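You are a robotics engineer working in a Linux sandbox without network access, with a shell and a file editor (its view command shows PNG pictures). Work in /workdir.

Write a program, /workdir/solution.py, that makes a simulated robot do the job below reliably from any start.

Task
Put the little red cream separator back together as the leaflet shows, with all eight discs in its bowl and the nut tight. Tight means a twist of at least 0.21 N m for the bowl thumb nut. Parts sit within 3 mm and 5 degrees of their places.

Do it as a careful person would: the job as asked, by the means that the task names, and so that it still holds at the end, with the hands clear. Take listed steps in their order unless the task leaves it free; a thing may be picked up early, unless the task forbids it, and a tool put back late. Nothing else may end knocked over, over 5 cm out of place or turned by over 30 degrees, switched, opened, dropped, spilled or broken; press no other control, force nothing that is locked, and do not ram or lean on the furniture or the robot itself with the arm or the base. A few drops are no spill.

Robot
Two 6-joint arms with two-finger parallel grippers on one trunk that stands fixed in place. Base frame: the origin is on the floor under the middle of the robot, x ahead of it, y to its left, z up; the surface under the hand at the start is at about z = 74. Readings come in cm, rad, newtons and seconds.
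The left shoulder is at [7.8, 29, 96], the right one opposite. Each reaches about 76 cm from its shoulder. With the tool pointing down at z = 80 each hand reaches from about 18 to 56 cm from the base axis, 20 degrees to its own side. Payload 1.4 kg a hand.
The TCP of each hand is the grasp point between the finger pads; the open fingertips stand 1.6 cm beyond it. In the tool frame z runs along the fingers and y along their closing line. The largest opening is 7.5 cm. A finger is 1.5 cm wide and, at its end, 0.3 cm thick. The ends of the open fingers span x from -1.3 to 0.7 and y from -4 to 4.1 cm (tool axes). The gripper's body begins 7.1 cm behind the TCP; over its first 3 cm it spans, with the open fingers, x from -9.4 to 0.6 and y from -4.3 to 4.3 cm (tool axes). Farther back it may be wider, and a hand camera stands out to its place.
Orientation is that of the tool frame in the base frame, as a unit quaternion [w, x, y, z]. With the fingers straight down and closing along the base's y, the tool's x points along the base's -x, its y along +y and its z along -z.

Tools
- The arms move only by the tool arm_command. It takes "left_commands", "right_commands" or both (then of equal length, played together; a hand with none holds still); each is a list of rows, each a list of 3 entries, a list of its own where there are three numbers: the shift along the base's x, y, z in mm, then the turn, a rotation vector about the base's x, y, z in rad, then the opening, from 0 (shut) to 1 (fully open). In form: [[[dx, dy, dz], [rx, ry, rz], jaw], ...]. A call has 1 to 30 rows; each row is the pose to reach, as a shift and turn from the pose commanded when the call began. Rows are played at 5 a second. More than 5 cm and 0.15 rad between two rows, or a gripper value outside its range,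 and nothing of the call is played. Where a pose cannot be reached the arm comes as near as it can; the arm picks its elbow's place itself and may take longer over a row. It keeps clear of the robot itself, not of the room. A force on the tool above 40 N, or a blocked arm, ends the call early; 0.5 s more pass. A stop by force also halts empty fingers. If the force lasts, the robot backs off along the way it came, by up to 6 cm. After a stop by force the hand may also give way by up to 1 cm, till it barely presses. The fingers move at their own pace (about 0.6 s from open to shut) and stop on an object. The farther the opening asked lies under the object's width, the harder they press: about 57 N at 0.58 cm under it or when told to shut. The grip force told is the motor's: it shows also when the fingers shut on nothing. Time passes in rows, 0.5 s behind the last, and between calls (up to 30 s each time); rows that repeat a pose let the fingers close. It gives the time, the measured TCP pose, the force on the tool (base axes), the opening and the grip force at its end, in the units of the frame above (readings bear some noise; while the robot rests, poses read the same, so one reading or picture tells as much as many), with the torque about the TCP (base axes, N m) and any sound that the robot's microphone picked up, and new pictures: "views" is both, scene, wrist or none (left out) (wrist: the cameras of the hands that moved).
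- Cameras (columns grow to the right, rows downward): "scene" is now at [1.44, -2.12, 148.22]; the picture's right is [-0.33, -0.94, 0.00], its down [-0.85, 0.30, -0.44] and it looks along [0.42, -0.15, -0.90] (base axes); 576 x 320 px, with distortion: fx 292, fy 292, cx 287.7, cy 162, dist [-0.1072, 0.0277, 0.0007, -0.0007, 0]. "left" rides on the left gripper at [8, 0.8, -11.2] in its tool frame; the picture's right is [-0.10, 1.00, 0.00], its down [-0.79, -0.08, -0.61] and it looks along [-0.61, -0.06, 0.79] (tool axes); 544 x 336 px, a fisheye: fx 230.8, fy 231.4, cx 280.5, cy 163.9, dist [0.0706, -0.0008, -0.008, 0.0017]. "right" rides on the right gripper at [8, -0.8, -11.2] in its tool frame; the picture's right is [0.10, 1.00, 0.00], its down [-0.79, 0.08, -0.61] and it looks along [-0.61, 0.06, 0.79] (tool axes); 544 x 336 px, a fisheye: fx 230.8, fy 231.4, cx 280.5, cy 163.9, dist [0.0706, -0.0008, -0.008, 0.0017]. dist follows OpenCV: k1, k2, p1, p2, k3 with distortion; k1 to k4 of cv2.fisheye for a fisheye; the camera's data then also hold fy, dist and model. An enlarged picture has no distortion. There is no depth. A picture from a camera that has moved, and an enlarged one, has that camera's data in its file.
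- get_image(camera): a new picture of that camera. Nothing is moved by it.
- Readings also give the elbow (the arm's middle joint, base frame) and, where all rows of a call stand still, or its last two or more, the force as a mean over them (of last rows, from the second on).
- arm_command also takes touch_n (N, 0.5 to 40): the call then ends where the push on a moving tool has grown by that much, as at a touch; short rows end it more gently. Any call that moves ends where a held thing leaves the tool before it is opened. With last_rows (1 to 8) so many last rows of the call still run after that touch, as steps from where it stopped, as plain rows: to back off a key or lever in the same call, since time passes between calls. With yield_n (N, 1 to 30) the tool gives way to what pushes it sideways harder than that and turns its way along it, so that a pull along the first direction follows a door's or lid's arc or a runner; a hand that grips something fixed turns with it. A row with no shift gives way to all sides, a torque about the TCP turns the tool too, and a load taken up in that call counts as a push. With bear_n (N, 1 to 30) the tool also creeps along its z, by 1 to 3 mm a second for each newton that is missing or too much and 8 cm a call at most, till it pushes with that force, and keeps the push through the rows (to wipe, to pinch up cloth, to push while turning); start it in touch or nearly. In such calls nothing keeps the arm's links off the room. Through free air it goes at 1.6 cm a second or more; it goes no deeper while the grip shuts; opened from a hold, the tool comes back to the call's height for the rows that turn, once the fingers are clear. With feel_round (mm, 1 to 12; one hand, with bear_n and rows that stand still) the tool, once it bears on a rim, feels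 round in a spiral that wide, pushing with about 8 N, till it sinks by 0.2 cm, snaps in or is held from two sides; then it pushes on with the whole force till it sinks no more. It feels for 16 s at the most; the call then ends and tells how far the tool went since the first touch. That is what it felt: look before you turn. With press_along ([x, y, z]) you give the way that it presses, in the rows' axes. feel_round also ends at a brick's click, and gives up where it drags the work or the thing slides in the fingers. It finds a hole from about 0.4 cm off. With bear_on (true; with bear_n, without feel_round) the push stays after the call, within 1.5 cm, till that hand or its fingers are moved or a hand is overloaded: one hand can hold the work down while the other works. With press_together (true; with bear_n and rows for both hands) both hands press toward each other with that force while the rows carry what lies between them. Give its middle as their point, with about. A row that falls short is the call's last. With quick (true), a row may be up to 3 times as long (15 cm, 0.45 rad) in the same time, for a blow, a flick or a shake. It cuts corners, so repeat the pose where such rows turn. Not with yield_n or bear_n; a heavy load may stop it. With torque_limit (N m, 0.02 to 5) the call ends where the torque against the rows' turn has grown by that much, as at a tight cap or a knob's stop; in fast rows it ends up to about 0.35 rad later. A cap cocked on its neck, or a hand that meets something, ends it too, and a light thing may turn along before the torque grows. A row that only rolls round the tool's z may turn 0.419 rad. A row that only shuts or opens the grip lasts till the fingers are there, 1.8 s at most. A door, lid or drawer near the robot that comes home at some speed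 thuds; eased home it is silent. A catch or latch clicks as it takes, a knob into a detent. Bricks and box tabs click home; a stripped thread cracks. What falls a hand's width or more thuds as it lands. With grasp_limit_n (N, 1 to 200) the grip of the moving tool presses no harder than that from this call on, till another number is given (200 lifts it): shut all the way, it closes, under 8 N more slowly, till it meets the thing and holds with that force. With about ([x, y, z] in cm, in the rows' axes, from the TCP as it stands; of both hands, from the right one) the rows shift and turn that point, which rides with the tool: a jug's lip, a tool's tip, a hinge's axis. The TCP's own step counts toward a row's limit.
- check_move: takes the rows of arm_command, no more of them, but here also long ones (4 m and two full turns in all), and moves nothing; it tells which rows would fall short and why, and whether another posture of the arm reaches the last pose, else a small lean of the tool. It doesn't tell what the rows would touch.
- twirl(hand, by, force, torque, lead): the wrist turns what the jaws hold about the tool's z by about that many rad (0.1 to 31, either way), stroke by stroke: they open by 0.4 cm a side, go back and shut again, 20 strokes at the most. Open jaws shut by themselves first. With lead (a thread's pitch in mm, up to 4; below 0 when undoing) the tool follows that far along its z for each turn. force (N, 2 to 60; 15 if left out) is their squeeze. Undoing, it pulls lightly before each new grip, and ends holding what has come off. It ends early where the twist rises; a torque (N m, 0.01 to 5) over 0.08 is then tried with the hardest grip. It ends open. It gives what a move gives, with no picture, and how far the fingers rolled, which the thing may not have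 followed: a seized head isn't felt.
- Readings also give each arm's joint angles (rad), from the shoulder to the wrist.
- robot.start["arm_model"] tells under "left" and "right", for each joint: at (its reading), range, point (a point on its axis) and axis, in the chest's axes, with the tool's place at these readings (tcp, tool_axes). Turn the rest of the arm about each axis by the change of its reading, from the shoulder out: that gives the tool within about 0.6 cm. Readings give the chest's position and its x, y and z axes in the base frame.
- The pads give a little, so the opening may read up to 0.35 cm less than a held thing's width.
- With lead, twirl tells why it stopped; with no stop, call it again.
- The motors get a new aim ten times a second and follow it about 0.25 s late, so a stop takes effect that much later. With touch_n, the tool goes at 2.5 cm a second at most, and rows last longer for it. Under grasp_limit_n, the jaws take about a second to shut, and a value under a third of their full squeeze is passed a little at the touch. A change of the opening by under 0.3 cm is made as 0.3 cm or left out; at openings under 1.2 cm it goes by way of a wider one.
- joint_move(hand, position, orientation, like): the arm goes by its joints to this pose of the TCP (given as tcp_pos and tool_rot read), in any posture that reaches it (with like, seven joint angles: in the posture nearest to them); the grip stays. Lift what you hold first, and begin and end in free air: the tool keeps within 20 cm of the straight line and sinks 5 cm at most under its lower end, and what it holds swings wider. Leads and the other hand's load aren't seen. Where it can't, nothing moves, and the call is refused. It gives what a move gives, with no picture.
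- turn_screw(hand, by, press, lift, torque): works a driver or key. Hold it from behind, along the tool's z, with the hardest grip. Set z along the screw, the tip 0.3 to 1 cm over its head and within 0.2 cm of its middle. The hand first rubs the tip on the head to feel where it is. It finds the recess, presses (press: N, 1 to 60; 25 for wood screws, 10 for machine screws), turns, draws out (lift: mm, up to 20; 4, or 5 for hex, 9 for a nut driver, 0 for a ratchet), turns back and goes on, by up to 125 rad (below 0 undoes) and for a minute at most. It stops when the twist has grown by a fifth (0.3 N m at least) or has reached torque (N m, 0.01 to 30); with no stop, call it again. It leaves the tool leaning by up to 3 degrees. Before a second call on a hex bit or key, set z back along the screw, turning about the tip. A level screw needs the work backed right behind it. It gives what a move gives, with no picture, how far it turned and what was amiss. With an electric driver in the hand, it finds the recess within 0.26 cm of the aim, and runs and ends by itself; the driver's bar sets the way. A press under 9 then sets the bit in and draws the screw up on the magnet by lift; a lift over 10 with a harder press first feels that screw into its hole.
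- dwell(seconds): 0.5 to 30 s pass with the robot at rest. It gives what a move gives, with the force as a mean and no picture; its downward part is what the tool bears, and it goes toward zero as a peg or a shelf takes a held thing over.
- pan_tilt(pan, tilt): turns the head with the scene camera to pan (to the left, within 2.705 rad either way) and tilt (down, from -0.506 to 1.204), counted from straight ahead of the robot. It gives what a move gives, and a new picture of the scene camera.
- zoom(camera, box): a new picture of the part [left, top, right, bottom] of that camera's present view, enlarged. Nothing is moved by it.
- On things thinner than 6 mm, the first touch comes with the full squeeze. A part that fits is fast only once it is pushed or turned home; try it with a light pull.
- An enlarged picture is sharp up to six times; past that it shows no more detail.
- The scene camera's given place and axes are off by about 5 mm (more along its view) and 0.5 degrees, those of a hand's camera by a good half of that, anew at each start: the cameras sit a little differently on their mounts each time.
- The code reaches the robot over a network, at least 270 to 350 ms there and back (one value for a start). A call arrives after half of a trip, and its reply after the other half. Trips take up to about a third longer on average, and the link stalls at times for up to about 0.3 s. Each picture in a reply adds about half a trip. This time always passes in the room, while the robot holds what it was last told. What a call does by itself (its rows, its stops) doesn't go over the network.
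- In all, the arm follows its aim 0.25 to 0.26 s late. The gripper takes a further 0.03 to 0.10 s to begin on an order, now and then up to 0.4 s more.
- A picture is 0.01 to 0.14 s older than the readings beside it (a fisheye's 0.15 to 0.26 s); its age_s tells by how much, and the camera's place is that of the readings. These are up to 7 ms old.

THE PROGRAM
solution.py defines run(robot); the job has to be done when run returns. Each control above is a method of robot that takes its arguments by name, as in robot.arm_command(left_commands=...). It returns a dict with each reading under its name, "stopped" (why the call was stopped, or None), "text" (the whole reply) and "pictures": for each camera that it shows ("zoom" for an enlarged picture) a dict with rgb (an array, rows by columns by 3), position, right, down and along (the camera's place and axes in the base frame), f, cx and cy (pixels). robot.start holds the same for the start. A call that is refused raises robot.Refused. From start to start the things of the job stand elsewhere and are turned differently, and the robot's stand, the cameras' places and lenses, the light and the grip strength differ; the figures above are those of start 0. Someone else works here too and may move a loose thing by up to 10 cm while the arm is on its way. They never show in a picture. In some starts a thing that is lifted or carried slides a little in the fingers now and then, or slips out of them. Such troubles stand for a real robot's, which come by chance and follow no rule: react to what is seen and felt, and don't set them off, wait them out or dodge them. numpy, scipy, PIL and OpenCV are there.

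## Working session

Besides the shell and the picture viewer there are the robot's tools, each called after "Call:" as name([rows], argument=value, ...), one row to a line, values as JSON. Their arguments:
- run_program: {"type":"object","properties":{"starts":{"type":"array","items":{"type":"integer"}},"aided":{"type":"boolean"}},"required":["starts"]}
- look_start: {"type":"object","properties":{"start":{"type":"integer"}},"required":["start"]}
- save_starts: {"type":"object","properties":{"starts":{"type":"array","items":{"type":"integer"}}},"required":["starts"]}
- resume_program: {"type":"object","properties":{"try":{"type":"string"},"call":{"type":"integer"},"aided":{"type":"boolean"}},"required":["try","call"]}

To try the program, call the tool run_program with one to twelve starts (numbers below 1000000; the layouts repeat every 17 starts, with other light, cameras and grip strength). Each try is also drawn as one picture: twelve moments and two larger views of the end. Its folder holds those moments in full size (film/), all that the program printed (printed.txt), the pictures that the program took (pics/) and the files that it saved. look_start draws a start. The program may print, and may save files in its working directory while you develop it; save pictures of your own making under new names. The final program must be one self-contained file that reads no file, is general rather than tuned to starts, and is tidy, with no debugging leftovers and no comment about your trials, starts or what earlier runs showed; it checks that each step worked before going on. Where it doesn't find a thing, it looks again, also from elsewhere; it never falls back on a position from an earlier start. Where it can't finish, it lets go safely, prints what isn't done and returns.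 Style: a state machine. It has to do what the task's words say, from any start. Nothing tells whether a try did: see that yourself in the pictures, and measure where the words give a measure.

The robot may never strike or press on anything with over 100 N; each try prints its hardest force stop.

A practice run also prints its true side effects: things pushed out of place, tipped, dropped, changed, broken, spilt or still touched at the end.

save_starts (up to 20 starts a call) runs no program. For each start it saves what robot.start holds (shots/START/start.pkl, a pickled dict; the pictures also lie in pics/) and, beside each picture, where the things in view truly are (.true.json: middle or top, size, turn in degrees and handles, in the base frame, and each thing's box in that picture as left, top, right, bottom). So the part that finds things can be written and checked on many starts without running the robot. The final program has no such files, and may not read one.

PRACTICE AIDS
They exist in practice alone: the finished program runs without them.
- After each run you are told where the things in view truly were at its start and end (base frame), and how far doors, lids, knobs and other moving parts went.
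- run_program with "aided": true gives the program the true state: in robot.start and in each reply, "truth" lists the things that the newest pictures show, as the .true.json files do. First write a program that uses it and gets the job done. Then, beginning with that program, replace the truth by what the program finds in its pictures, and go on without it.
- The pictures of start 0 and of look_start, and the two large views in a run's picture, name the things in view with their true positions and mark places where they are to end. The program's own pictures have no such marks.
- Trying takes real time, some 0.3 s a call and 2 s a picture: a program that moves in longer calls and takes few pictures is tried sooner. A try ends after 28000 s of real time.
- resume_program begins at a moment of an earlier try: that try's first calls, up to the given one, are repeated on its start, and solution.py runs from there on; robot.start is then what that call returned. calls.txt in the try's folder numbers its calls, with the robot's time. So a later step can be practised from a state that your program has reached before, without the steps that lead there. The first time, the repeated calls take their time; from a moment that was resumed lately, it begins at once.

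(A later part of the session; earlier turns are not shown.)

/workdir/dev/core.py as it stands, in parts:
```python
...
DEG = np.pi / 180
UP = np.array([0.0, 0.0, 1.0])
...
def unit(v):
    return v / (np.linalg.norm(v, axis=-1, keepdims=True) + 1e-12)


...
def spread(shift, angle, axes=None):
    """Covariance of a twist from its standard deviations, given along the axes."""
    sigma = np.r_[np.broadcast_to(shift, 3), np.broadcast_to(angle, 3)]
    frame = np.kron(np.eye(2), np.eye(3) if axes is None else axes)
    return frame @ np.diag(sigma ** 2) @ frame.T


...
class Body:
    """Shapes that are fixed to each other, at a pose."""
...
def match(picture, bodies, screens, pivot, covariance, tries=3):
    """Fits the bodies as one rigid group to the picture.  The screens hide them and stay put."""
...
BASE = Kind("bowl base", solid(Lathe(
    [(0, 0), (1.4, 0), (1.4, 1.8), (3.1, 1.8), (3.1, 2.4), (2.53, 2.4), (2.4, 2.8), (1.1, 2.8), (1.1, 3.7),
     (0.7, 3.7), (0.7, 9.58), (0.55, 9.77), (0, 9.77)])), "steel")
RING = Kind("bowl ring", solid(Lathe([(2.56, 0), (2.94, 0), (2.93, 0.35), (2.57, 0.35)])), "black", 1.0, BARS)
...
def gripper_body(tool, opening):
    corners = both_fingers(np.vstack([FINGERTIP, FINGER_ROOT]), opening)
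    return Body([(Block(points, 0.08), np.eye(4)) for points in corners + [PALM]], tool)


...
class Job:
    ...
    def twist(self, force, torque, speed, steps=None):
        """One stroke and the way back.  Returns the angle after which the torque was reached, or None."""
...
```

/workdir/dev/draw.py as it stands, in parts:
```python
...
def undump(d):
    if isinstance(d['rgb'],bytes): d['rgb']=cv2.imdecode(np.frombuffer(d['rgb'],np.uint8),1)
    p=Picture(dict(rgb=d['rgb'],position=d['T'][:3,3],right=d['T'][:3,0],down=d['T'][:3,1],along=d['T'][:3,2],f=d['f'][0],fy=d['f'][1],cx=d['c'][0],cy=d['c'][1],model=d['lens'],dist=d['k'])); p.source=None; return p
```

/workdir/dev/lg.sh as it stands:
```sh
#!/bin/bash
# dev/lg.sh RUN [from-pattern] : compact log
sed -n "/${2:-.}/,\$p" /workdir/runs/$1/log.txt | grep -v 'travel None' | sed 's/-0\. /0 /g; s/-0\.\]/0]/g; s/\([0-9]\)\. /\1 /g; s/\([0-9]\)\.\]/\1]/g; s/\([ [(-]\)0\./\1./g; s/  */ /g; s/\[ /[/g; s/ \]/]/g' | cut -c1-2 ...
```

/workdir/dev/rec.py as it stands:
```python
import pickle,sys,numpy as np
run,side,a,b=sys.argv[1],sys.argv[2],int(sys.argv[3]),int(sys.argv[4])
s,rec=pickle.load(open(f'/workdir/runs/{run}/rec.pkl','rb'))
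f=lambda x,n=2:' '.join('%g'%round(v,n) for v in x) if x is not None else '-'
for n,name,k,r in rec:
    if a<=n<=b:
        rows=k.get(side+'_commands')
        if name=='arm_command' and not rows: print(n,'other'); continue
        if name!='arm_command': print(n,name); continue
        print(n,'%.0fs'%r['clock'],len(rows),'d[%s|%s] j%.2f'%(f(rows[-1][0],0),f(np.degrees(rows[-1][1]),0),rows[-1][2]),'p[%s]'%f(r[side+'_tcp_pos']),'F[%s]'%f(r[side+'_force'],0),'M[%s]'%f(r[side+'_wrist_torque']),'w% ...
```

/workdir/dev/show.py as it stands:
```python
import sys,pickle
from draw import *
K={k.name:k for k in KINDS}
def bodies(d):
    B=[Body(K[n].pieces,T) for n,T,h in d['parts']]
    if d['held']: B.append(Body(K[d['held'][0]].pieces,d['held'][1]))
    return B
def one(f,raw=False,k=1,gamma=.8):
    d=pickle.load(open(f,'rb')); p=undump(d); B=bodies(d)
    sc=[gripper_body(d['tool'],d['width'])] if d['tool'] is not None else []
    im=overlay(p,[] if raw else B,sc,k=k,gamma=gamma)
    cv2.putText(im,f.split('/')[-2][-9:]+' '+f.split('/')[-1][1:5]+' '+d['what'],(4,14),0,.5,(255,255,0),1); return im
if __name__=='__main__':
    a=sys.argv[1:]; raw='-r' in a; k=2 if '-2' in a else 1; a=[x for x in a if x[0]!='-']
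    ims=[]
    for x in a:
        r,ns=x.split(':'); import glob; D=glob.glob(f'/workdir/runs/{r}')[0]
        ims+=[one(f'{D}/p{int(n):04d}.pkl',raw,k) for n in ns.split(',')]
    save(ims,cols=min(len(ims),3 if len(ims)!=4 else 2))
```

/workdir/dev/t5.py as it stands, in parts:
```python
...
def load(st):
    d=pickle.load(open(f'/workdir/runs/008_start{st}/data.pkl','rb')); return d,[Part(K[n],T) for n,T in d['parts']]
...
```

```bash
cd /workdir; dev/lg.sh 022_start3 "step 13" | head -5; dev/lg.sh 022_start3 | grep -v '^ \[.*aim' | head -70 | cut -c1-200
```

```text
-> survey
-> look_elsewhere
== step 15 bowl base right cost .0 tilt 15 at [48.6 -4.48 74.89]
 [14 62s] approach fit(.65/353 [-.32 -.01 -.31] [.1 .7 0]) T[-.29 .08 .22] t0 y-89.0
 [16 67s] descend [-.01 .09 -.08] [.2 .1 .2] F[3 1 2] g0
 [16 67s] at grip [-.01 .09 -.08] [.2 .1 .2]
 [17 69s] closed 1.35 F[-3 -1 0] g38
 [18 72s] lifted 1.35 F[-5 -4 -3] g38
 [20 77s] measure fit(.68/368 [.03 .05 -.07] [.3 .3 -.1]) fit(.61/288 [-.03 -.01 .05] [.1 -.4 0]) T[-.21 .17 -.04] t1 y-98.0
 [22 80s] measure fit(.72/317 [0 0 -.02] [0 .1 0]) fit(.62/287 [-.02 -.01 .02] [.1 -.1 0]) T[-.16 .18 -.08] t1 y-98.0
 [24 84s] descend .30 [.07 .05 .56] [-.1 .1 0] F[1 0 0] g39
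 [25 85s] descend -.50 [.08 .02 .05] [-.2 .2 0] F[1 1 3] g39
 [28 90s] verify fit(.62/353 [.02 .02 .08] [.2 -.4 0]) [.03 .03 .1] [.2 -.4 0] T[-.18 .25 -.07] t0 y-97.0 z[81.3, 91.0]
== step 16 bowl ring right cost 1.7 tilt 25 at [48.86 4.05 75.9]
 [39 108s] approach fit(.71/191 [-.04 -.04 -.1] [-.2 0 0]) T[-.16 .05 .03] t0 y-89.0
 [43 114s] descend [.08 .11 .31] [.2 -.4 0] F[0 1 1] g0
 [44 115s] at grip [-.1 -.01 -.14] [.1 .1 0]
 [45 120s] closed 2.65 F[-7 -4 1] g14
 [46 122s] lifted 2.65 F[2 2 -1] g15
 [48 127s] measure fit(.75/280 [.02 -.01 0] [-.1 .1 -.1]) fit(.63/323 [-.01 0 -.02] [.1 -.1 0]) fit(.74/172 [.15 .08 -.1] [.2 -1 -.1]) T[-.36 .12 .04] t1 y-157.0
 [50 132s] measure fit(.69/295 [-.09 -.01 .03] [0 .1 0]) fit(.57/263 [-.02 -.01 -.02] [0 .1 0]) fit(.71/160 [-.06 -.03 .06] [.2 0 0]) T[-.35 .07 .09] t0 y-157.0
 [51 134s] descend .92 [.02 -.01 .94] [0 .2 0] F[0 0 0] g22
 [51 134s] settled [.02 -.01 .94] [0 .2 0]
 [54 139s] verify fit(.75/172 [-.16 -.12 .22] [2.3 -3.5 0]) [-.12 -.1 .17] [2.2 -3.3 0] T[-.26 .15 -.01] t5 y-157.0 z[83.6, 84.6]
== step 17 bowl hood left cost 3.5 tilt 40 at [53.66 20.76 74.82]
 [62 165s] approach fit(.77/221 [-.06 -.76 -.09] [-.3 .5 -.2]) T[-.2 -.03 .09] t18 y-180.0
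 [64 171s] descend [.22 .08 .15] [0 -.4 0] F[0 0 1] g0
 [65 172s] at grip [-.09 -.01 -.2] [-.3 .3 -.1]
 [66 174s] closed 5.73 F[0 0 1] g26
 [67 177s] lifted 5.72 F[4 -1 -2] g26
 [69 182s] measure fit(.78/183 [-.24 -.13 .12] [.1 .2 0]) fit(.69/234 [.03 .07 0] [-.3 .4 0]) fit(.78/176 [-.05 -.02 .05] [.3 0 0]) fit(.67/181 [.03 -.07 .01] [-.3 -.3 0]) T[-.18 .25 -.05] t1 y134.0
 [71 186s] measure fit(.73/277 [.02 -.05 .08] [.2 0 0]) fit(.69/194 [.01 .04 -.01] [-.2 .1 0]) fit(.78/170 [-.01 0 .02] [.2 0 0]) fit(.66/181 [0 0 0] [0 0 0]) T[-.18 .26 -.06] t1 y134.0
 [72 190s] descend 2.30 [-.21 -.07 2.77] [-.4 -.1 0] F[4 -7 1] g26
 [73 191s] descend -.50 [-.19 -.12 .34] [-.8 -.1 0] F[-2 2 0] g26
 [76 196s] verify fit(.80/185 [-.03 -.12 .46] [-1 -.1 0]) [-.03 -.15 .46] [-.9 -.1 0] T[-.17 .16 -.09] t1 y134.0 z[84.5, 90.6]
 [76 196s] setback does not sit right
== step 17 bowl hood right cost .0 tilt 10 at [40.19 -17.8 84.59]
 [79 210s] approach fit(.81/202 [-.04 -.03 -.02] [-.2 -.1 0]) T[-.17 .17 -.09] t1 y134.0
 [81 215s] descend [-.03 .01 -.02] [-.1 -.1 0] F[0 2 1] g0
 [81 215s] at grip [-.03 .01 -.02] [-.1 -.1 0]
 [82 217s] closed 5.79 F[1 -1 0] g25
 [83 220s] lifted 5.79 F[-3 -2 -2] g24
 [85 222s] measure fit(.74/319 [.06 .04 -.07] [.1 .2 0]) fit(.63/245 [0 -.01 .04] [0 0 0]) fit(.34/167 [0 .02 -.01] [0 .1 0]) fit(.61/189 [.05 .03 -.03] [.3 -.1 0]) T[-.16 .22 -.06] t1 y134.0
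 [87 226s] measure fit(.74/286 [-.02 .03 -.02] [.1 .1 0]) fit(.61/156 [-.02 -.01 .02] [0 0 0]) fit(.30/122 [.01 -.01 0] [0 0 0]) fit(.65/189 [.01 .01 0] [.1 -.2 0]) T[-.21 .24 -.06] t1 y133.0
 [90 231s] descend 2.30 [.17 .05 2.61] [.1 -.1 0] F[2 2 1] g25
 [91 233s] descend -.50 [.17 .02 .32] [.2 -.6 0] F[3 1 5] g25
 [94 238s] verify fit(.79/207 [0 .03 .35] [0 -1.8 0]) [.09 .03 .33] [0 -1.7 0] T[-.21 .23 -.07] t2 y134.0 z[84.3, 90.6]
 [94 238s] setback does not sit right
== step 17 bowl hood right cost .0 tilt 10 at [40.31 -17.62 84.48]
 [96 242s] approach fit(.79/202 [.01 .03 .03] [0 -.2 0]) T[-.2 .22 -.09] t2 y134.0
 [98 248s] descend [-.05 -.06 .21] [0 -.5 -.1] F[-2 -2 -1] g0
 [100 250s] at grip [.04 .04 .04] [-.1 0 0]
 [101 252s] closed 5.79 F[0 0 0] g26
 [102 254s] lifted 5.79 F[-1 1 -2] g26
 [104 257s] measure fit(.73/322 [.04 .04 -.06] [0 .1 0]) fit(.64/243 [-.02 .01 .03] [0 0 0]) fit(.37/174 [-.02 .03 .02] [.1 0 0]) fit(.61/189 [.05 .02 0] [0 .1 0]) T[-.15 .27 -.08] t1 y134.0
 [106 261s] measure fit(.74/294 [-.02 -.03 -.03] [0 .1 0]) fit(.64/147 [-.03 -.01 .03] [0 0 0]) fit(.46/118 [-.05 .09 .03] [0 0 0]) fit(.67/189 [.01 0 0] [0 -.2 0]) T[-.21 .33 -.1] t0 y134.0
 [107 264s] descend 2.30 [.04 .04 2.26] [0 .3 0] F[0 -1 0] g26
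 [108 266s] descend -.50 [.08 .05 .32] [0 .2 0] F[2 0 8] g26
 [111 271s] verify fit(.82/206 [-.05 .05 .38] [.2 -1 0]) [.01 .06 .36] [.2 -.9 0] T[-.16 .2 -.01] t1 y134.0 z[84.4, 90.5]
 [111 271s] setback does not sit right
== step 17 bowl hood right cost .0 tilt 10 at [40.22 -17.58 84.51]
 [113 276s] approach fit(.80/201 [-.03 -.02 .02] [.1 0 0]) T[-.16 .21 -.02] t1 y134.0
 [115 281s] descend [.07 .06 .07] [0 -.2 -.2] F[0 -1 1] g0
 [115 281s] at grip [.07 .06 .07] [0 -.2 -.2]
 [116 283s] closed 5.80 F[0 0 1] g25
 [117 286s] lifted 5.80 F[5 2 -2] g25
 [119 289s] measure fit(.75/315 [.01 .03 -.07] [0 .2 0]) fit(.65/256 [-.04 0 .09] [0 -.1 0]) fit(.54/171 [.01 0 .04] [0 0 0]) fit(.63/190 [.05 .03 -.02] [-.1 .4 0]) T[-.2 .25 -.06] t0 y134.0
 [121 292s] measure fit(.73/293 [.03 0 -.04] [0 .1 0]) fit(.65/155 [-.02 -.01 .02] [0 -.1 0]) fit(.40/120 [0 0 0] [0 0 0]) fit(.64/189 [.01 0 0] [0 -.2 0]) T[-.22 .26 -.03] t1 y134.0
 [124 298s] descend 2.30 [.21 .05 2.63] [.1 -.2 0] F[1 1 -1] g25
 [125 300s] descend -.50 [.19 .05 .09] [0 -.3 0] F[-2 -1 3] g25
```

```bash
cd /workdir; dev/lg.sh 022_start0 | grep -v '^ \[.*aim' | head -48 | cut -c1-200; cd dev; python3 show.py 022_start11:43,54,56,63
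```

```text
-> survey
-> look_elsewhere
== step 15 bowl base left cost .8 tilt 25 at [49.3 3.14 74.92]
 [14 59s] approach fit(.73/351 [-.38 .24 -.32] [.4 .4 .1]) T[.27 -.16 .15] t0 y-90.0
 [17 65s] descend [.1 .08 .29] [-.1 -.3 -.2] F[4 -3 0] g0
 [18 66s] at grip [-.02 .04 .02] [.1 0 -.1]
 [19 68s] closed 1.32 F[-1 1 1] g37
 [20 71s] lifted 1.32 F[0 1 -3] g33
 [22 75s] measure fit(.61/334 [.08 -.28 .15] [-.4 -.1 .1]) fit(.63/311 [.07 -.07 -1.79] [-1.3 -1.3 0]) T[.38 -.1 -.05] t2 y-110.0
 [24 80s] measure fit(.72/295 [-.01 0 .02] [0 .1 0]) fit(.63/311 [.01 -.01 -.01] [.1 0 0]) T[.37 -.1 -.09] t0 y-110.0
 [27 86s] descend .30 [.07 .04 .04] [.2 .2 0] F[3 -3 0] g32
 [28 87s] descend -.50 [.03 .06 -.05] [-.1 -.3 0] F[4 -3 2] g32
 [31 92s] verify fit(.62/349 [.01 -.05 .04] [-.2 -.1 0]) [.01 -.05 .04] [-.1 -.1 0] T[.33 -.02 -.02] t0 y-110.0 z[81.3, 91.0]
== step 16 bowl ring left cost 2.1 tilt 25 at [49.6 11.7 75.89]
 [33 98s] approach fit(.73/192 [-.2 .15 -.04] [.3 .1 .2]) T[.43 -.21 .03] t0 y-90.0
 [35 102s] descend [-.16 .13 -.18] [-.1 .6 -.1] F[-3 1 1] g0
 [36 103s] at grip [-.03 .07 -.14] [0 .3 -.1]
 [37 108s] closed 2.64 F[2 0 1] g14
 [38 110s] lifted 2.64 F[3 -1 -1] g14
 [40 114s] measure fit(.76/282 [-.03 -.04 -.04] [0 .1 0]) fit(.64/316 [.01 0 -.02] [-.1 0 0]) fit(.80/177 [.11 -.17 -.22] [0 -.5 .1]) T[.26 .05 .12] t0 y-49.0
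 [44 120s] measure fit(.71/295 [.02 -.03 .05] [-.2 0 .1]) fit(.71/265 [.01 .02 -.01] [0 .1 0]) fit(.75/163 [-.04 .04 .04] [-.1 .1 0]) T[.3 .04 .06] t0 y-49.0
 [49 128s] descend .38 [-.08 -.01 .61] [-.1 .1 0] F[2 -2 1] g18
 [50 129s] settled [-.06 -.02 .45] [-.2 0 0]
 [53 134s] verify fit(.71/166 [-.06 .01 .05] [0 -.1 0]) [-.05 .01 .03] [.1 -.1 0] T[.38 -.03 -.05] t0 y-49.0 z[83.7, 84.1]
== step 17 bowl hood left cost 1.1 tilt 25 at [48.06 30.05 74.9]
 [55 142s] approach fit(.78/212 [.29 .11 -.02] [.4 -.3 -.1]) T[.39 -.28 .01] t0 y-52.0
 [57 148s] descend [-.1 -.01 -.04] [.1 -.1 0] F[0 0 1] g0
 [57 148s] at grip [-.1 -.01 -.04] [.1 -.1 0]
 [58 150s] closed 5.78 F[0 -1 1] g22
 [59 152s] lifted 5.78 F[5 0 -3] g22
 [61 158s] measure fit(.76/285 [.04 -.01 .03] [0 0 0]) fit(.73/246 [-.01 .03 .06] [-.1 0 0]) fit(.73/165 [-.01 .01 .02] [-.2 -.1 0]) fit(.69/192 [.01 -.02 -.01] [-.1 -.1 0]) T[.4 -.1 -.03] t1 y-100.0
 [63 162s] measure fit(.75/269 [-.02 -.04 .04] [0 0 .1]) fit(.72/199 [-.02 .02 .04] [-.1 0 0]) fit(.66/142 [-.01 .01 .02] [0 0 0]) fit(.75/192 [0 .01 .01] [0 0 0]) T[.38 -.04 -.04] t0 y-101.0
 [66 168s] descend 2.30 [.15 -.12 2.53] [-.5 -.4 0] F[2 -3 0] g22
 [67 169s] descend -.50 [.55 -.59 1.13] [-2.2 -1.8 0] F[-4 6 2] g22
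 [67 169s] setback does not go onto its seat
 [69 173s] measure fit(.74/262 [.03 .06 -.03] [0 .1 0]) fit(.71/191 [-.03 .05 .02] [-.1 0 0]) fit(.66/140 [-.01 .02 0] [0 0 0]) fit(.72/192 [0 .01 .01] [.1 .2 0]) T[.31 -.02 -.05] t1 y-100.0
 [71 177s] descend 2.30 [-.04 .11 2.54] [0 0 0] F[-5 3 -1] g22
 [72 179s] descend -.50 [.06 .04 -.04] [0 -.1 0] F[0 -1 0] g22
 [75 184s] verify fit(.82/203 [.03 -.04 0] [0 .1 0]) [.02 -.03 .01] [0 .1 0] T[.33 -.02 -.07] t0 y-101.0 z[84.1, 90.1]
== step 18 thumb nut left cost 2.8 tilt 25 at [39.67 28.05 74.9]
 [77 192s] approach fit(.75/84 [.09 .07 .1] [0 -.2 0])
 [79 197s] descend [.02 .05 -.03] [0 0 .1] F[0 1 2] g0
 [79 197s] at grip [.02 .05 -.03] [0 0 .1]
 [80 199s] closed 2.83 F[-1 0 1] g21
 [81 202s] lifted 2.83 F[-3 1 -1] g21
 [83 207s] measure fit(.73/244 [.03 -.02 .02] [0 0 0]) fit(.78/106 [-.02 .02 .01] [0 0 0]) fit(.81/192 [-.01 0 .01] [0 0 0]) fit(.67/53 [-.02 .02 -.01] [.2 0 0])
 [85 210s] measure fit(.72/238 [0 .01 .01] [0 .1 0]) fit(.78/108 [-.01 .03 .01] [0 0 0]) fit(.81/194 [0 .01 0] [0 0 0]) fit(.65/53 [.01 -.01 0] [-.1 0 0])
 [88 216s] descend -.50 [-.1 .13 -.01] [-.2 0 0] F[4 -6 4] g21
```

View /workdir/dev/out/a.png

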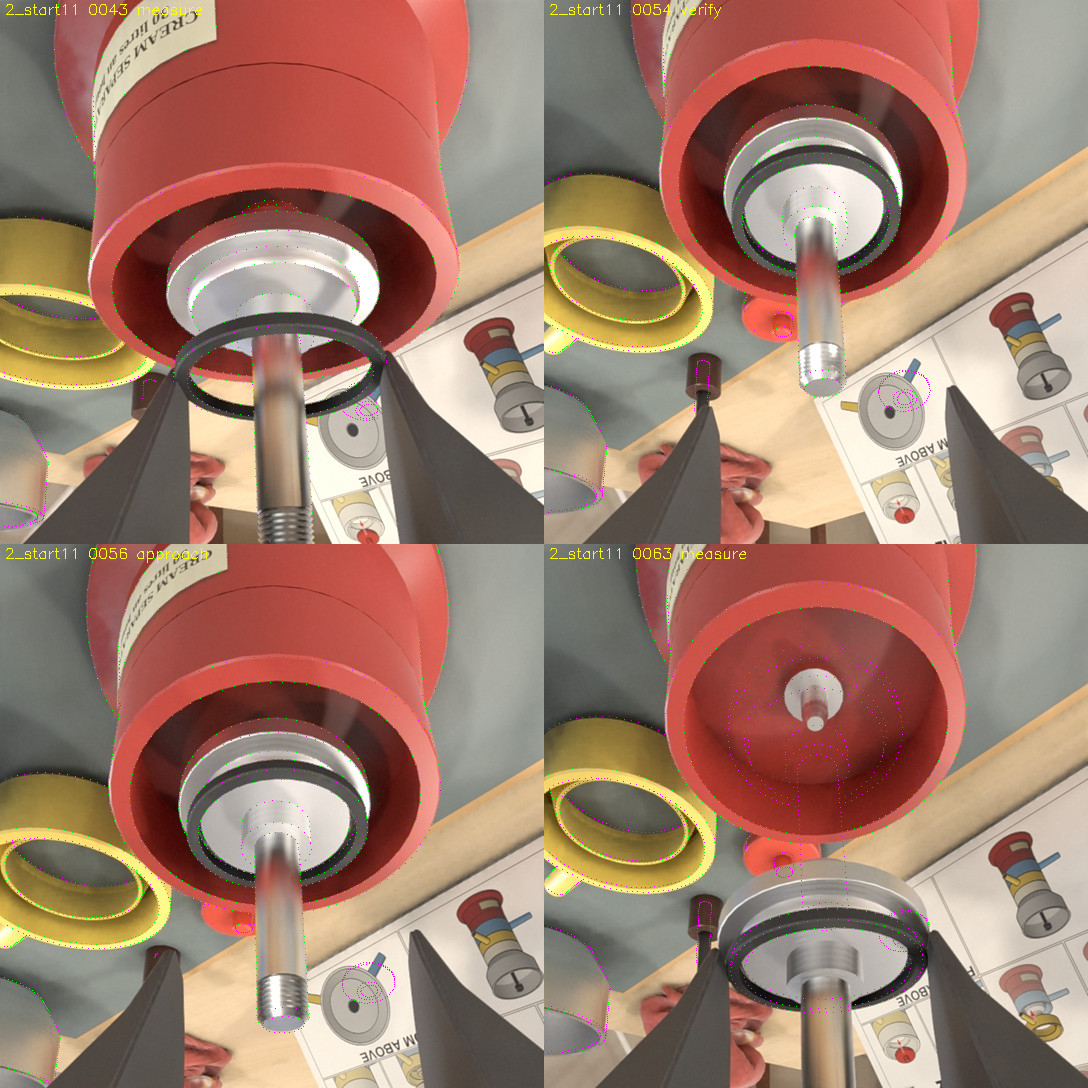

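```bash
cd /workdir; for r in runs/01[6-9]_* runs/02*; do if [ -f $r/log.txt ]; then echo "## $r"; dev/lg.sh $(basename $r) | awk '/^== step/{p=($0~/bowl ring/)} p' | grep -E 'step|descend|settled|verify|closed|measure' | sed 's/fit([^)]*) fit([^)]*) fit/fit/' | head -9 | cut -c1-170; fi; done 2>/dev/null | tail -75; python3 dev/rec.py 022_start11 left 38 52 | cut -c1-200
```

```text
 [54 114s] travel stopped in row 9 (left hand): the held thing left the tool; the commanded pose is now the measured one
 [57 115s] measure fit(.17/152 [.16 -.24 -.49] [14.8 2.1 -.4]) T[.04 -.45 -18.23] t0 y-89.0
## runs/018_start9
== step 1 bowl ring right cost 1.7 tilt 25 at [50.35 1.19 75.9]
 [30 100s] descend False [-.07 -.1 -.16] [.1 .3 0] F[0 0 1] g0
 [33 106s] closed 2.67 F[4 2 1] g12
 [36 114s] measure fit(.81/178 [.23 .06 -.07] [-.2 -.2 .1]) T[-.45 .42 0] t1 y-167.0
 [38 118s] measure fit(.10/146 [.86 -.08 .17] [.1 -3.1 -.2]) T[-.36 .43 -.01] t0 y-167.0
## runs/019_start13
## runs/020_start0
== step 1 bowl ring left cost 2.1 tilt 25 at [49.58 11.7 75.9]
 [35 86s] descend [.17 .01 .38] [-.2 -.2 -.1] F[0 0 1] g0
 [37 92s] closed 2.64 F[3 -1 0] g14
 [40 99s] measure fit(.82/175 [.08 -.12 -.19] [-.1 -.5 .1]) T[.28 .09 .15] t0 y-47.0
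 [42 103s] measure fit(.76/161 [-.05 .06 .05] [-.1 .2 0]) T[.31 .06 .09] t0 y-47.0
 [44 107s] descend .45 [0 -.03 .57] [-.1 -.1 0] F[-3 3 1] g20
 [47 112s] verify fit(.72/164 [-.05 .02 .06] [-.1 -.1 0]) [-.04 .02 .04] [0 -.1 0] T[.39 -.03 -.04] t0 y-46.0 z[83.7, 84.1]
## runs/020_start13
== step 1 bowl ring left cost 2.9 tilt 25 at [54.54 15.57 75.9]
 [33 80s] descend [-.03 -.05 -.04] [-.1 .2 -.2] F[-4 1 1] g0
 [34 84s] closed 2.65 F[10 -2 0] g15
 [37 93s] measure fit(.73/177 [.12 -.13 -.16] [.1 -.1 -.1]) T[-.07 .8 .07] t1 y-43.0
 [39 98s] measure fit(.67/159 [-.09 .09 .07] [0 .3 0]) T[.03 .8 .04] t1 y-43.0
 [42 103s] descend .45 [.02 -.07 .72] [-.2 0 0] F[2 -2 1] g17
 [45 108s] verify fit(.66/166 [0 -.03 .07] [.2 .1 0]) [.01 -.04 .06] [.2 .1 0] T[.08 .73 -.06] t0 y-43.0 z[83.7, 84.1]
## runs/020_start4
== step 1 bowl ring left cost 3.9 tilt 30 at [55.2 12.22 75.9]
 [34 79s] descend [-.17 -.02 -.2] [.1 .4 0] F[0 0 0] g0
 [37 86s] closed 2.66 F[4 0 1] g14
 [40 94s] measure fit(.74/175 [.08 -.11 -.02] [-.2 -.6 .1]) T[-.41 -.42 .09] t1 y-41.0
 [42 99s] measure fit(.69/161 [-.05 .05 .04] [0 .1 0]) T[-.4 -.45 .08] t0 y-41.0
 [45 103s] descend .45 [.13 -.13 .85] [-.3 -.1 0] F[3 -4 1] g18
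 [47 104s] measure fit(.68/161 [-.01 .01 .01] [.1 0 0]) T[-.37 -.48 .07] t1 y-41.0
 [51 110s] descend .45 [.07 -.07 .93] [-.4 -.2 0] F[0 0 1] g19
 [53 112s] measure fit(.69/160 [0 0 -.01] [0 0 0]) T[-.37 -.45 .11] t0 y-41.0
## runs/020_start9
== step 1 bowl ring right cost 1.7 tilt 25 at [50.32 1.19 75.9]
 [34 97s] descend [-.04 -.09 -.3] [-.1 .3 -.1] F[-10 -6 0] g0
 [37 103s] closed 2.69 F[4 1 0] g11
 [40 111s] measure fit(.78/174 [.26 .08 -.17] [-.1 -.7 0]) T[-.63 .4 .14] t0 y-166.0
 [42 115s] measure fit(.74/160 [-.12 -.03 .07] [.1 0 0]) T[-.51 .36 .1] t0 y-167.0
 [47 121s] descend .45 [.16 .02 1] [.2 -.6 0] F[1 0 1] g21
 [49 123s] measure fit(.72/162 [-.02 -.01 .01] [0 .1 0]) T[-.48 .37 .11] t0 y-167.0
 [52 127s] descend .45 [.44 .13 .71] [.2 -.6 0] F[-1 0 2] g20
 [55 133s] verify fit(.82/181 [.29 .11 .34] [-1.6 4.9 0]) [.24 .09 .37] [-1.5 4.8 0] T[-.32 .45 -.14] t5 y-167.0 z[83.7, 84.6]
## runs/022_start0
== step 16 bowl ring left cost 2.1 tilt 25 at [49.6 11.7 75.89]
 [35 102s] descend [-.16 .13 -.18] [-.1 .6 -.1] F[-3 1 1] g0
 [37 108s] closed 2.64 F[2 0 1] g14
 [40 114s] measure fit(.80/177 [.11 -.17 -.22] [0 -.5 .1]) T[.26 .05 .12] t0 y-49.0
 [44 120s] measure fit(.75/163 [-.04 .04 .04] [-.1 .1 0]) T[.3 .04 .06] t0 y-49.0
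 [49 128s] descend .38 [-.08 -.01 .61] [-.1 .1 0] F[2 -2 1] g18
 [50 129s] settled [-.06 -.02 .45] [-.2 0 0]
 [53 134s] verify fit(.71/166 [-.06 .01 .05] [0 -.1 0]) [-.05 .01 .03] [.1 -.1 0] T[.38 -.03 -.05] t0 y-49.0 z[83.7, 84.1]
## runs/022_start11
== step 16 bowl ring left cost 4.2 tilt 30 at [60.35 21.07 75.9]
 [37 94s] descend [.04 .04 -.09] [0 -.3 0] F[12 0 -1] g0
 [38 98s] closed 2.58 F[0 0 0] g15
 [41 105s] measure fit(.78/180 [-.06 .03 -.11] [.3 -.2 .8]) T[-1.32 -.05 -.01] t1 y-52.0
 [43 110s] measure fit(.71/165 [-.17 .16 .11] [0 .6 0]) T[-1.12 -.18 -.12] t1 y-52.0
 [48 116s] descend .48 [.04 -.08 .86] [-.3 -.2 0] F[2 -2 0] g17
 [49 117s] settled [.03 0 .54] [0 -.2 0]
 [54 124s] verify fit(.71/179 [.25 -.16 .29] [3 3.9 0]) [.21 -.13 .31] [2.9 3.9 0] T[-1.19 -.08 -.09] t5 y-52.0 z[83.6, 84.6]
== step 16 bowl ring left cost 1.5 tilt 30 at [51.58 -.72 84.02]
## runs/022_start14
## runs/022_start3
== step 16 bowl ring right cost 1.7 tilt 25 at [48.86 4.05 75.9]
 [43 114s] descend [.08 .11 .31] [.2 -.4 0] F[0 1 1] g0
 [45 120s] closed 2.65 F[-7 -4 1] g14
 [48 127s] measure fit(.74/172 [.15 .08 -.1] [.2 -1 -.1]) T[-.36 .12 .04] t1 y-157.0
 [50 132s] measure fit(.71/160 [-.06 -.03 .06] [.2 0 0]) T[-.35 .07 .09] t0 y-157.0
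 [51 134s] descend .92 [.02 -.01 .94] [0 .2 0] F[0 0 0] g22
 [51 134s] settled [.02 -.01 .94] [0 .2 0]
 [54 139s] verify fit(.75/172 [-.16 -.12 .22] [2.3 -3.5 0]) [-.12 -.1 .17] [2.2 -3.3 0] T[-.26 .15 -.01] t5 y-157.0 z[83.6, 84.6]
## runs/022_start4
38 98s 2 d[-0 0 0|-0 -0 0] j0.00 p[58.75 21.33 77.4] F[0 0 -0] M[0.01 0.02 -0.04] w2.58 q[0.08 1.17 0.85 0.97 1.07 -1.22]  
39 100s 5 d[-1 -0 36|-0 0 0] j0.00 p[58.55 21.34 80.35] F[-4 -0 -2] M[-0.01 -0.04 0] w2.58 q[0.08 1.14 0.78 1.07 1.07 -1.22]  
40 105s 21 d[-89 -218 136|-1 -1 41] j0.00 p[49.8 -0.52 94.29] F[7 -4 4] M[0.07 0.08 -0.08] w2.58 q[0.6 0.73 1.02 0.85 1.54 -0.02]  
41 zoom
42 110s 13 d[-2 -3 -73|-1 0 0] j0.00 p[49.77 -0.79 87.54] F[-0 -1 1] M[0 0.05 0] w5.65 q[0.6 0.74 1.29 0.55 1.53 -0.01]  
43 zoom
44 112s 2 d[-1 -1 -7|1 1 -0] j0.00 p[49.66 -0.81 86.76] F[0 -0 1] M[-0.01 0.01 0] w5.65 q[0.6 0.75 1.29 0.55 1.53 -0.01]  
45 113s 1 d[1 -1 1|0 -0 0] j0.00 p[49.81 -0.76 86.55] F[-8 5 -1] M[-0.07 -0.08 0.01] w5.65 q[0.6 0.76 1.28 0.55 1.53 -0.01]  
46 114s 1 d[-0 -1 4|-0 -0 -0] j0.00 p[49.63 -1.01 86.77] F[-8 7 -1] M[-0.01 -0.09 -0.09] w5.65 q[0.61 0.76 1.27 0.56 1.53 -0.01]  
47 115s 1 d[3 3 1|-0 -0 0] j0.00 p[49.8 -0.91 86.92] F[-3 -0 -1] M[-0.03 0 -0.04] w5.65 q[0.6 0.76 1.26 0.57 1.53 -0.01]  
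48 116s 3 d[1 1 -11|-0 -0 0] j0.00 p[49.93 -0.83 86.17] F[2 -2 0] M[0.04 0.06 0.01] w5.65 q[0.6 0.76 1.29 0.53 1.53 -0.01]  
49 117s 1 d[-1 1 -4|0 0 -0] j0.00 p[49.9 -0.78 85.85] F[0 0 1] M[0.03 0.02 -0.03] w5.65 q[0.6 0.77 1.3 0.52 1.53 -0.01]  
50 119s 2 d[0 -0 0|-0 -0 -0] j0.92 p[49.88 -0.78 85.7] F[-0 1 1] M[0.01 0.02 -0.02] w6.85 q[0.6 0.77 1.3 0.52 1.53 -0.01]  
51 122s 12 d[0 1 85|0 0 0] j0.92 p[49.7 -0.69 93.3] F[-8 5 -3] M[-0.06 -0.1 -0.06] w6.85 q[0.6 0.74 1.05 0.82 1.53 -0.01]  
52 zoom
```

```bash
cd /workdir/dev; cat draw.py show.py; sed -n 1,277p src/b_vision.py
```

```text
from core import *
def overlay(pic,bodies,screens=(),k=2,crop=None,gamma=.8):
    im=cv2.resize((255*(pic.rgb/255.)**gamma).astype(np.uint8),None,fx=k,fy=k,interpolation=cv2.INTER_CUBIC)
    P,T=visible_outline(pic,list(bodies),list(screens))
    if len(P):
        u,n=pic.trace(P,T); off,s=pic.edges(u,n,2)
        for (x,y),o,w in zip((u+.5)*k-.5,off,s):
            im[int(round(y)):int(round(y))+1+(k>2),int(round(x)):int(round(x))+1+(k>2)]=(0,255,0) if w*np.exp(-.5*(o/.9)**2)>.4 else (255,0,255)
    if crop is not None:
        c=(pic.project(crop[0])*k).astype(int); h=crop[1]//2; im=np.pad(im,((h,h),(h,h),(0,0)))[c[1]:c[1]+2*h,c[0]:c[0]+2*h]
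    return im
def save(ims,cols=3,name='/workdir/dev/out/a.png'):
    h=max(i.shape[0] for i in ims); w=max(i.shape[1] for i in ims)
    ims=[np.pad(i,((0,h-i.shape[0]),(0,w-i.shape[1]),(0,0))) for i in ims]; ims+=[ims[0]*0]*(-len(ims)%cols)
    cv2.imwrite(name,np.vstack([np.hstack(ims[i:i+cols]) for i in range(0,len(ims),cols)])[:,:,::-1])
def undump(d):
    if isinstance(d['rgb'],bytes): d['rgb']=cv2.imdecode(np.frombuffer(d['rgb'],np.uint8),1)
    p=Picture(dict(rgb=d['rgb'],position=d['T'][:3,3],right=d['T'][:3,0],down=d['T'][:3,1],along=d['T'][:3,2],f=d['f'][0],fy=d['f'][1],cx=d['c'][0],cy=d['c'][1],model=d['lens'],dist=d['k'])); p.source=None; return p
import sys,pickle
from draw import *
K={k.name:k for k in KINDS}
def bodies(d):
    B=[Body(K[n].pieces,T) for n,T,h in d['parts']]
    if d['held']: B.append(Body(K[d['held'][0]].pieces,d['held'][1]))
    return B
def one(f,raw=False,k=1,gamma=.8):
    d=pickle.load(open(f,'rb')); p=undump(d); B=bodies(d)
    sc=[gripper_body(d['tool'],d['width'])] if d['tool'] is not None else []
    im=overlay(p,[] if raw else B,sc,k=k,gamma=gamma)
    cv2.putText(im,f.split('/')[-2][-9:]+' '+f.split('/')[-1][1:5]+' '+d['what'],(4,14),0,.5,(255,255,0),1); return im
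if __name__=='__main__':
    a=sys.argv[1:]; raw='-r' in a; k=2 if '-2' in a else 1; a=[x for x in a if x[0]!='-']
    ims=[]
    for x in a:
        r,ns=x.split(':'); import glob; D=glob.glob(f'/workdir/runs/{r}')[0]
        ims+=[one(f'{D}/p{int(n):04d}.pkl',raw,k) for n in ns.split(',')]
    save(ims,cols=min(len(ims),3 if len(ims)!=4 else 2))

# ---------------------------------------------------------------- pictures

def camera_pose(data):
    return pose(data["position"], orthonormal([data["right"], data["down"], data["along"]]))


class Picture:
    """An image with its camera; T holds the camera's right, down and viewing axes."""

    def __init__(self, data):
        self.T = camera_pose(data)
        self.focal = np.array([data["f"], data.get("fy", data["f"])])
        self.centre = np.array([data["cx"], data["cy"]])
        self.lens, self.k = data.get("model"), data.get("dist")
        self.rgb = np.asarray(data["rgb"])[..., :3]
        self.size = np.array(self.rgb.shape[1::-1])
        self.tone = cv2.GaussianBlur(16 * np.sqrt(self.rgb.astype(np.float32) + 8), (0, 0), 0.8)
        self.grain = 3 + 3 * float(np.median(np.linalg.norm(self.tone[::4, 1::4] - self.tone[::4, :-1:4], axis=-1)))
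        self.maps = {}

    @property
    def eye(self):
        return self.T[:3, 3]

    def project(self, points):
        local = (np.asarray(points) - self.eye) @ self.T[:3, :3]
        k = self.k
        if self.lens == "fisheye":
            r = np.linalg.norm(local[..., :2], axis=-1, keepdims=True) + 1e-9
            t = np.arctan2(r, local[..., 2:])
            plane = local[..., :2] / r * t * (1 + k[0] * t ** 2 + k[1] * t ** 4 + k[2] * t ** 6 + k[3] * t ** 8)
        else:
            plane = local[..., :2] / np.maximum(local[..., 2:], 1e-3)
            if self.lens is not None:
                r2 = np.minimum((plane ** 2).sum(-1, keepdims=True), 3)
                skew = np.array([k[3], k[2]])
                plane = plane * (1 + k[0] * r2 + k[1] * r2 ** 2 + 2 * (plane @ skew)[..., None]) + r2 * skew
        return plane * self.focal + self.centre

    def shows(self, pixels, margin=3):
        return ((pixels > margin) & (pixels < self.size - 1 - margin)).all(-1)

    def sample(self, pixels, image=None):
        flat = pixels.reshape(-1, 2).astype(np.float32)
        grid = np.resize(flat, (len(flat) // 1024 + 1, 1024, 2))
        values = cv2.remap(self.tone if image is None else image, grid, None, cv2.INTER_LINEAR,
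                           borderMode=cv2.BORDER_REPLICATE)
        return values.reshape(-1, 3)[:len(flat)].reshape(*pixels.shape[:-1], 3)

    def coloured(self, pixels, colour):
        """Tells which pixels have the colour."""
        if colour not in self.maps:
            smooth = cv2.blur(self.rgb, (2, 2)).astype(np.float32)
            self.maps[colour] = np.pad(COLOURS[colour](*smooth.transpose(2, 0, 1)), 1)
        at = np.clip(pixels + 1.5, 0, self.size + 1).astype(int)
        return self.maps[colour][at[..., 1], at[..., 0]]

    def trace(self, points, tangents):
        """Pixels of outline points and the outline's normals there."""
        pixels = self.project(points)
        return pixels, unit(self.project(points + 0.01 * tangents) - pixels)[:, ::-1] * [-1, 1]

    def edges(self, pixels, normals, reach):
        """Offset along each normal to the likeliest edge within reach, and its strength (0 to 1)."""
        offsets = np.arange(-reach - 1, reach + 1.01, 0.5)
        line = pixels[:, None] + offsets[:, None] * normals[:, None]
        aside = 1.5 * normals[:, None, ::-1] * [1, -1]
        left, middle, right = self.sample(np.stack([line - aside, line, line + aside]))
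        mean = (left + middle + right) / 3
        across = np.linalg.norm(mean[:, 2:] - mean[:, :-2], axis=-1)
        along = np.linalg.norm(right - left, axis=-1)[:, 2:-2] / 3
        before, here, after = across[:, :-2], across[:, 1:-1], across[:, 2:]
        sharp = np.maximum(here - 1.5 * along, 0) * (here >= before) * (here > after)
        strength = sharp ** 2 / (sharp ** 2 + self.grain ** 2)
        best = np.arange(len(pixels)), (strength * np.exp(-(offsets[2:-2] / reach) ** 2)).argmax(1)
        bend = np.minimum(before[best] - 2 * here[best] + after[best], -1e-6)
        fine = np.clip(0.25 * (before[best] - after[best]) / bend, -0.5, 0.5)
        return offsets[2:-2][best[1]] + fine, strength[best] * self.shows(pixels)

    def evidence(self, pixels, normals, blur):
        """How much more than its surroundings the picture has of edges with these normals."""
        if blur not in self.maps:
            gx, gy = [cv2.Sobel(self.tone, cv2.CV_32F, *order) / 8 for order in ((1, 0), (0, 1))]
            xx, yy, xy = [(a * b).sum(2) for a, b in ((gx, gx), (gy, gy), (gx, gy))]
            energy = xx + yy + 1e-6
            strength, cos2, sin2 = energy / (energy + self.grain ** 2), (xx - yy) / energy, 2 * xy / energy
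            layers = []
            for angle in np.arange(8) * np.pi / 4:
                fit = np.square(np.square(0.5 + 0.5 * (cos2 * float(np.cos(angle)) + sin2 * float(np.sin(angle)))))
                layer = cv2.GaussianBlur(strength * fit, (0, 0), blur)
                layers.append(layer - cv2.blur(layer, (int(10 * blur) | 1,) * 2))
            self.maps[blur] = np.pad(np.stack(layers), ((0, 0), (1, 1), (1, 1)))
        direction = np.round(np.arctan2(normals[..., 1], normals[..., 0]) * 8 / np.pi).astype(int) % 8
        at = np.clip(pixels + 1.5, 0, self.size + 1).astype(int)
        return self.maps[blur][direction, at[..., 1], at[..., 0]]


# ---------------------------------------------------------------- fitting outlines

@dataclass
class Fit:
    twist: np.ndarray     # lays the bodies on what the picture shows
    info: np.ndarray      # information that the picture gives about the twist
    support: float        # share of the visible outline that lies on edges
    count: int            # visible outline points


def visible_outline(picture, bodies, screens, margin=3):
    points, tangents = [np.zeros((0, 3))], [np.zeros((0, 3))]
    for body in bodies:
        p, t = body.outline(picture.eye)
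        seen = picture.shows(picture.project(p), margin) & ((p - picture.eye) @ picture.T[:3, 2] > 1)
        p, t = p[seen], t[seen]
        for other in itertools.chain(bodies, screens):
            if other is not body and len(p):
                seen = ~other.hides(p + 0.03 * unit(picture.eye - p), picture.eye)
                p, t = p[seen], t[seen]
        points.append(p)
        tangents.append(t)
    return np.concatenate(points), np.concatenate(tangents)


def displaced(bodies, move):
    return [Body(body.pieces, move @ body.T) for body in bodies]


def pixel_rates(picture, points, pivot):
    """Derivative of the pixels by a twist about the pivot: points by 2 by 6."""
    here = picture.project(points)
    shift = np.stack([picture.project(points + 1e-3 * axis) - here for axis in np.eye(3)], -1) * 1e3
    return np.concatenate([shift, np.cross((points - pivot)[:, None], shift)], -1)


def snap(picture, outline, pivot, prior, twist, reaches):
    """Draws an outline, given at twist zero, onto the edges.  prior: information about the twist."""
    points, tangents = outline
    noise = 1.0 + len(points) / 100
    info = np.zeros((6, 6))
    for reach in reaches:
        move = motion(twist, pivot)
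        moved = apply(move, points)
        pixels, normals = picture.trace(moved, tangents @ move[:3, :3].T)
        offset, strength = picture.edges(pixels, normals, reach)
        rates = np.einsum("ni,nij->nj", normals, pixel_rates(picture, moved, pivot + twist[:3]))
        step, scale = np.zeros(6), max(0.8, reach / 2.5)
        for _ in range(4):
            weighted = rates.T * (strength / (1 + ((offset - rates @ step) / scale) ** 2) ** 2 / noise)
            info = weighted @ rates
            step = np.linalg.solve(info + prior, weighted @ offset - prior @ twist)
        twist = twist + step
    agreement = strength * np.exp(-0.5 * ((offset - rates @ step) / 0.9) ** 2)
    return twist, info, float(agreement.mean())


def guesses(picture, outline, pivot, covariance, count):
    """Twists within the covariance at which the outline falls on many edges, best first."""
    thin = max(1, len(outline[0]) // 300)
    points, tangents = outline[0][::thin], outline[1][::thin]
    rates = pixel_rates(picture, points, pivot)
    root = np.linalg.cholesky(covariance)
    values, vectors = np.linalg.eigh(np.einsum("nia,nib->ab", rates @ root, rates @ root) / len(points))
    blur = 2.0 if values[-1] < 20 ** 2 else 3.0
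    ranges = [np.arange(-n, n + 1) * 1.4 * blur / sigma for sigma in np.sqrt(values[-4:] + 1e-9)
              for n in [min(int(2.7 * sigma / (1.4 * blur)), 30)]]
    grid = np.stack(np.meshgrid(*ranges), -1).reshape(-1, 4)
    grid = grid[np.argsort((grid ** 2).sum(1))[:30000]]
    grid = grid[(grid ** 2).sum(1) < 3.2 ** 2]
    twists = grid @ (root @ vectors[:, -4:]).T
    pixels, normals = picture.trace(points, tangents)
    scores = np.concatenate([picture.evidence(pixels + np.einsum("nij,kj->kni", rates, chunk), normals, blur).mean(1)
                             for chunk in np.array_split(twists, len(twists) // 2000 + 1)])
    scores = scores * (1 - 0.015 * (grid ** 2).sum(1))
    chosen = []
    while len(chosen) < count and scores.max() > -np.inf:
        best = scores.argmax()
        chosen.append(twists[best])
        scores[(grid - grid[best]) ** 2 @ values[-4:] < (2.5 * blur) ** 2] = -np.inf
    return chosen


def match(picture, bodies, screens, pivot, covariance, tries=3):
    """Fits the bodies as one rigid group to the picture.  The screens hide them and stay put."""
    prior = np.linalg.inv(covariance)
    outline = visible_outline(picture, bodies, screens)
    if len(outline[0]) < 20:
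        return Fit(np.zeros(6), np.zeros((6, 6)), 0.0, 0)
    coarse = [part[::max(1, len(part) // 400)] for part in outline]
    starts = guesses(picture, outline, pivot, covariance, tries) if tries else [np.zeros(6)]
    results = [snap(picture, coarse, pivot, prior, start, (7, 5, 4, 3, 2)) for start in starts]
    twist = max(results, key=lambda r: r[2] - 0.002 * r[0] @ prior @ r[0])[0]
    move = motion(twist, pivot)
    points, tangents = visible_outline(picture, displaced(bodies, move), screens)
    if len(points) < 20:
        return Fit(np.zeros(6), np.zeros((6, 6)), 0.0, 0)
    outline = apply(inverse(move), points), tangents @ move[:3, :3]
    twist, info, support = snap(picture, outline, pivot, prior, twist, (3, 2, 2))
    return Fit(twist, info, support, len(points))



def search(picture, kind, guess, reach, count):
    """Likely poses of a part, best first: the guess, shifted level by up to reach (x, y)."""
    centre = guess[:3, 3]
    distance = np.linalg.norm(centre - picture.eye)
    tile = distance / 7
    cells = int(np.ceil(picture.focal[0] / 7 / 3.5))
    steps = (np.arange(cells) + 0.5) * tile / cells - tile / 2
    offsets = np.stack(np.meshgrid(steps, steps, 0), -1).reshape(-1, 3)
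    places, scores = [np.zeros((0, 3))], [np.zeros(0)]
    for x, y in itertools.product(*[np.arange(-r + tile / 2, r + tile / 2, tile) for r in reach]):
        body = Body(solid(kind.shape), pose((x, y, 0)) @ guess)
        if not picture.shows(picture.project(body.middle), -picture.focal[0] / 14):
            continue
        surface = body.surface(picture.eye)
        surface = surface[::max(1, len(surface) // 24)]
        share = picture.coloured(picture.project(surface + offsets[:, None]), kind.colour).mean(1)
        likely = share > 0.4
        if likely.any():
            points, tangents = body.outline(picture.eye)
            thin = max(1, len(points) // 100)
            pixels, normals = picture.trace(points[::thin], tangents[::thin])
            shifts = picture.project(body.middle + offsets[likely]) - picture.project(body.middle)
            places.append(body.position + offsets[likely])
            scores.append(picture.evidence(pixels + shifts[:, None], normals, 2.0).mean(1) * share[likely])
    places, scores = np.concatenate(places), np.concatenate(scores)
    best = []
    while len(best) < count and len(scores) and scores.max() > 0.02:
        place = places[scores.argmax()]
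        best.append(pose(place, guess[:3, :3]))
        scores[np.linalg.norm(places - place, axis=1) < 0.7 * kind.shape.radius] = 0
    return best


# ---------------------------------------------------------------- what is known, and how well

class Belief:
    """One Kalman filter over the errors of all its members: arms, scene camera and parts.

    A measured quantity is given as rates: for each member, its derivative by that member's error.
    """

    def __init__(self):
        self.slots, self.covariance = {}, np.zeros((0, 0))

    def matrix(self, rates):
        matrix = np.zeros((len(next(iter(rates.values()))), len(self.covariance)))
        for member, block in rates.items():
            matrix[:, self.slots[member]] = block
        return matrix

    def uncertainty(self, rates):
        matrix = self.matrix(rates)
        return matrix @ self.covariance @ matrix.T

    def renew(self, member, noise, rates=None):
        """From now on the member's error is this quantity plus noise."""
        if member not in self.slots:
            self.slots[member] = slice(len(self.covariance), len(self.covariance) + len(noise))
            self.covariance = np.pad(self.covariance, (0, len(noise)))
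        slot = self.slots[member]
        change = np.eye(len(self.covariance))
        change[slot] = self.matrix(rates) if rates else 0
        self.covariance = change @ self.covariance @ change.T
        self.covariance[slot, slot] += noise

    def loosen(self, member, noise):
        self.covariance[self.slots[member], self.slots[member]] += noise

    def update(self, rates, prior, fit):
        """Takes in a fit that was made with this prior: the quantity's uncertainty plus the fit's own noise."""
        gain = self.covariance @ self.matrix(rates).T @ np.linalg.inv(prior)
        self.covariance -= gain @ (prior - np.linalg.inv(np.linalg.inv(prior) + fit.info)) @ gain.T
        self.covariance = (self.covariance + self.covariance.T) / 2
        step = gain @ fit.twist
        for member, slot in self.slots.items():
            member.correct(step[slot])
```

```bash
cd /workdir/dev; cat > t21.py <<'E'
import glob,pickle
from draw import *
from show import K,bodies
np.set_printoptions(precision=2,suppress=True,linewidth=200)
def tr(d,name):
    t=d['truth']
    if isinstance(t,dict): t=sum([v if isinstance(v,list) else [v] for v in t.values()],[])
    c=[x for x in t if isinstance(x,dict) and name in x.get('name','')]
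    return np.array(c[0]['centre']) if c else None
for f in sorted(glob.glob('/workdir/runs/02[02]_*/p*.pkl')):
    d=pickle.load(open(f,'rb'))
    if not(d['held'] and d['held'][0]=='bowl ring' and d['width']>5 and d['width']<6.0): continue
    p=undump(d); B=[Body(K[n].pieces,T) for n,T,h in d['parts'] if n in('stand','bowl base')]
    ring=Body(RING.pieces,d['held'][1]); sc=B+[gripper_body(d['tool'],d['width'])]
    fit=match(p,[ring],sc,ring.middle,spread(.3,3*DEG),3); m=ring.middle+fit.twist[:3]
    base=[b for b in B if b.pieces is BASE.pieces][0]
    t=tr(d,'ring'); tb=tr(d,'base')
    if t is None or tb is None: continue
    way=unit(m-p.eye); side=unit(np.cross(way,UP)); fwd=np.cross(UP,side)
    e=(t-tb)-(m-base.middle); e0=(t-tb)-(ring.middle-base.middle)
    R=np.array([fwd,side,UP])
    print(f[-22:],'w%.2f'%d['width'],'old',R@e0,'round',R@e,'%.2f'%fit.support,(fit.twist[3:]/DEG).round(1))
E
OMP_NUM_THREADS=1 python3 t21.py
```

```text
s/020_start0/p0042.pkl w5.81 old [-0.08 -0.02  0.1 ] round [ 0.06 -0.02 -0.  ] 0.76 [ 0.3  0.3 -0. ]
/020_start13/p0039.pkl w5.80 old [-0.12 -0.04  0.03] round [ 0.03 -0.04 -0.05] 0.68 [ 0.3  0.3 -0. ]
s/020_start4/p0042.pkl w5.82 old [-0.18 -0.03  0.05] round [ 0.01 -0.03 -0.05] 0.70 [ 0.4  0.4 -0. ]
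s/020_start4/p0047.pkl w5.82 old [-0.15 -0.03  0.06] round [ 0.03 -0.03 -0.04] 0.70 [ 0.3  0.4 -0. ]
s/020_start4/p0053.pkl w5.82 old [-0.17 -0.06  0.1 ] round [ 0.01 -0.06 -0.  ] 0.71 [ 0.3  0.4 -0. ]
s/020_start9/p0042.pkl w5.80 old [-0.16  0.04  0.08] round [-0.01  0.04 -0.01] 0.75 [-0.1  0.5  0. ]
s/020_start9/p0049.pkl w5.80 old [-0.13  0.04  0.1 ] round [0.   0.04 0.01] 0.72 [-0.1  0.4  0. ]
s/022_start0/p0044.pkl w5.81 old [-0.08 -0.02  0.07] round [ 0.06 -0.02 -0.03] 0.76 [ 0.3  0.4 -0. ]
/022_start11/p0043.pkl w5.65 old [ 0.13 -0.06 -0.12] round [ 0.01 -0.06 -0.06] 0.71 [-0.1 -0.2 -0. ]
s/022_start3/p0050.pkl w5.80 old [-0.23  0.08  0.13] round [-0.1   0.08  0.04] 0.69 [-0.1  0.4  0. ]
```

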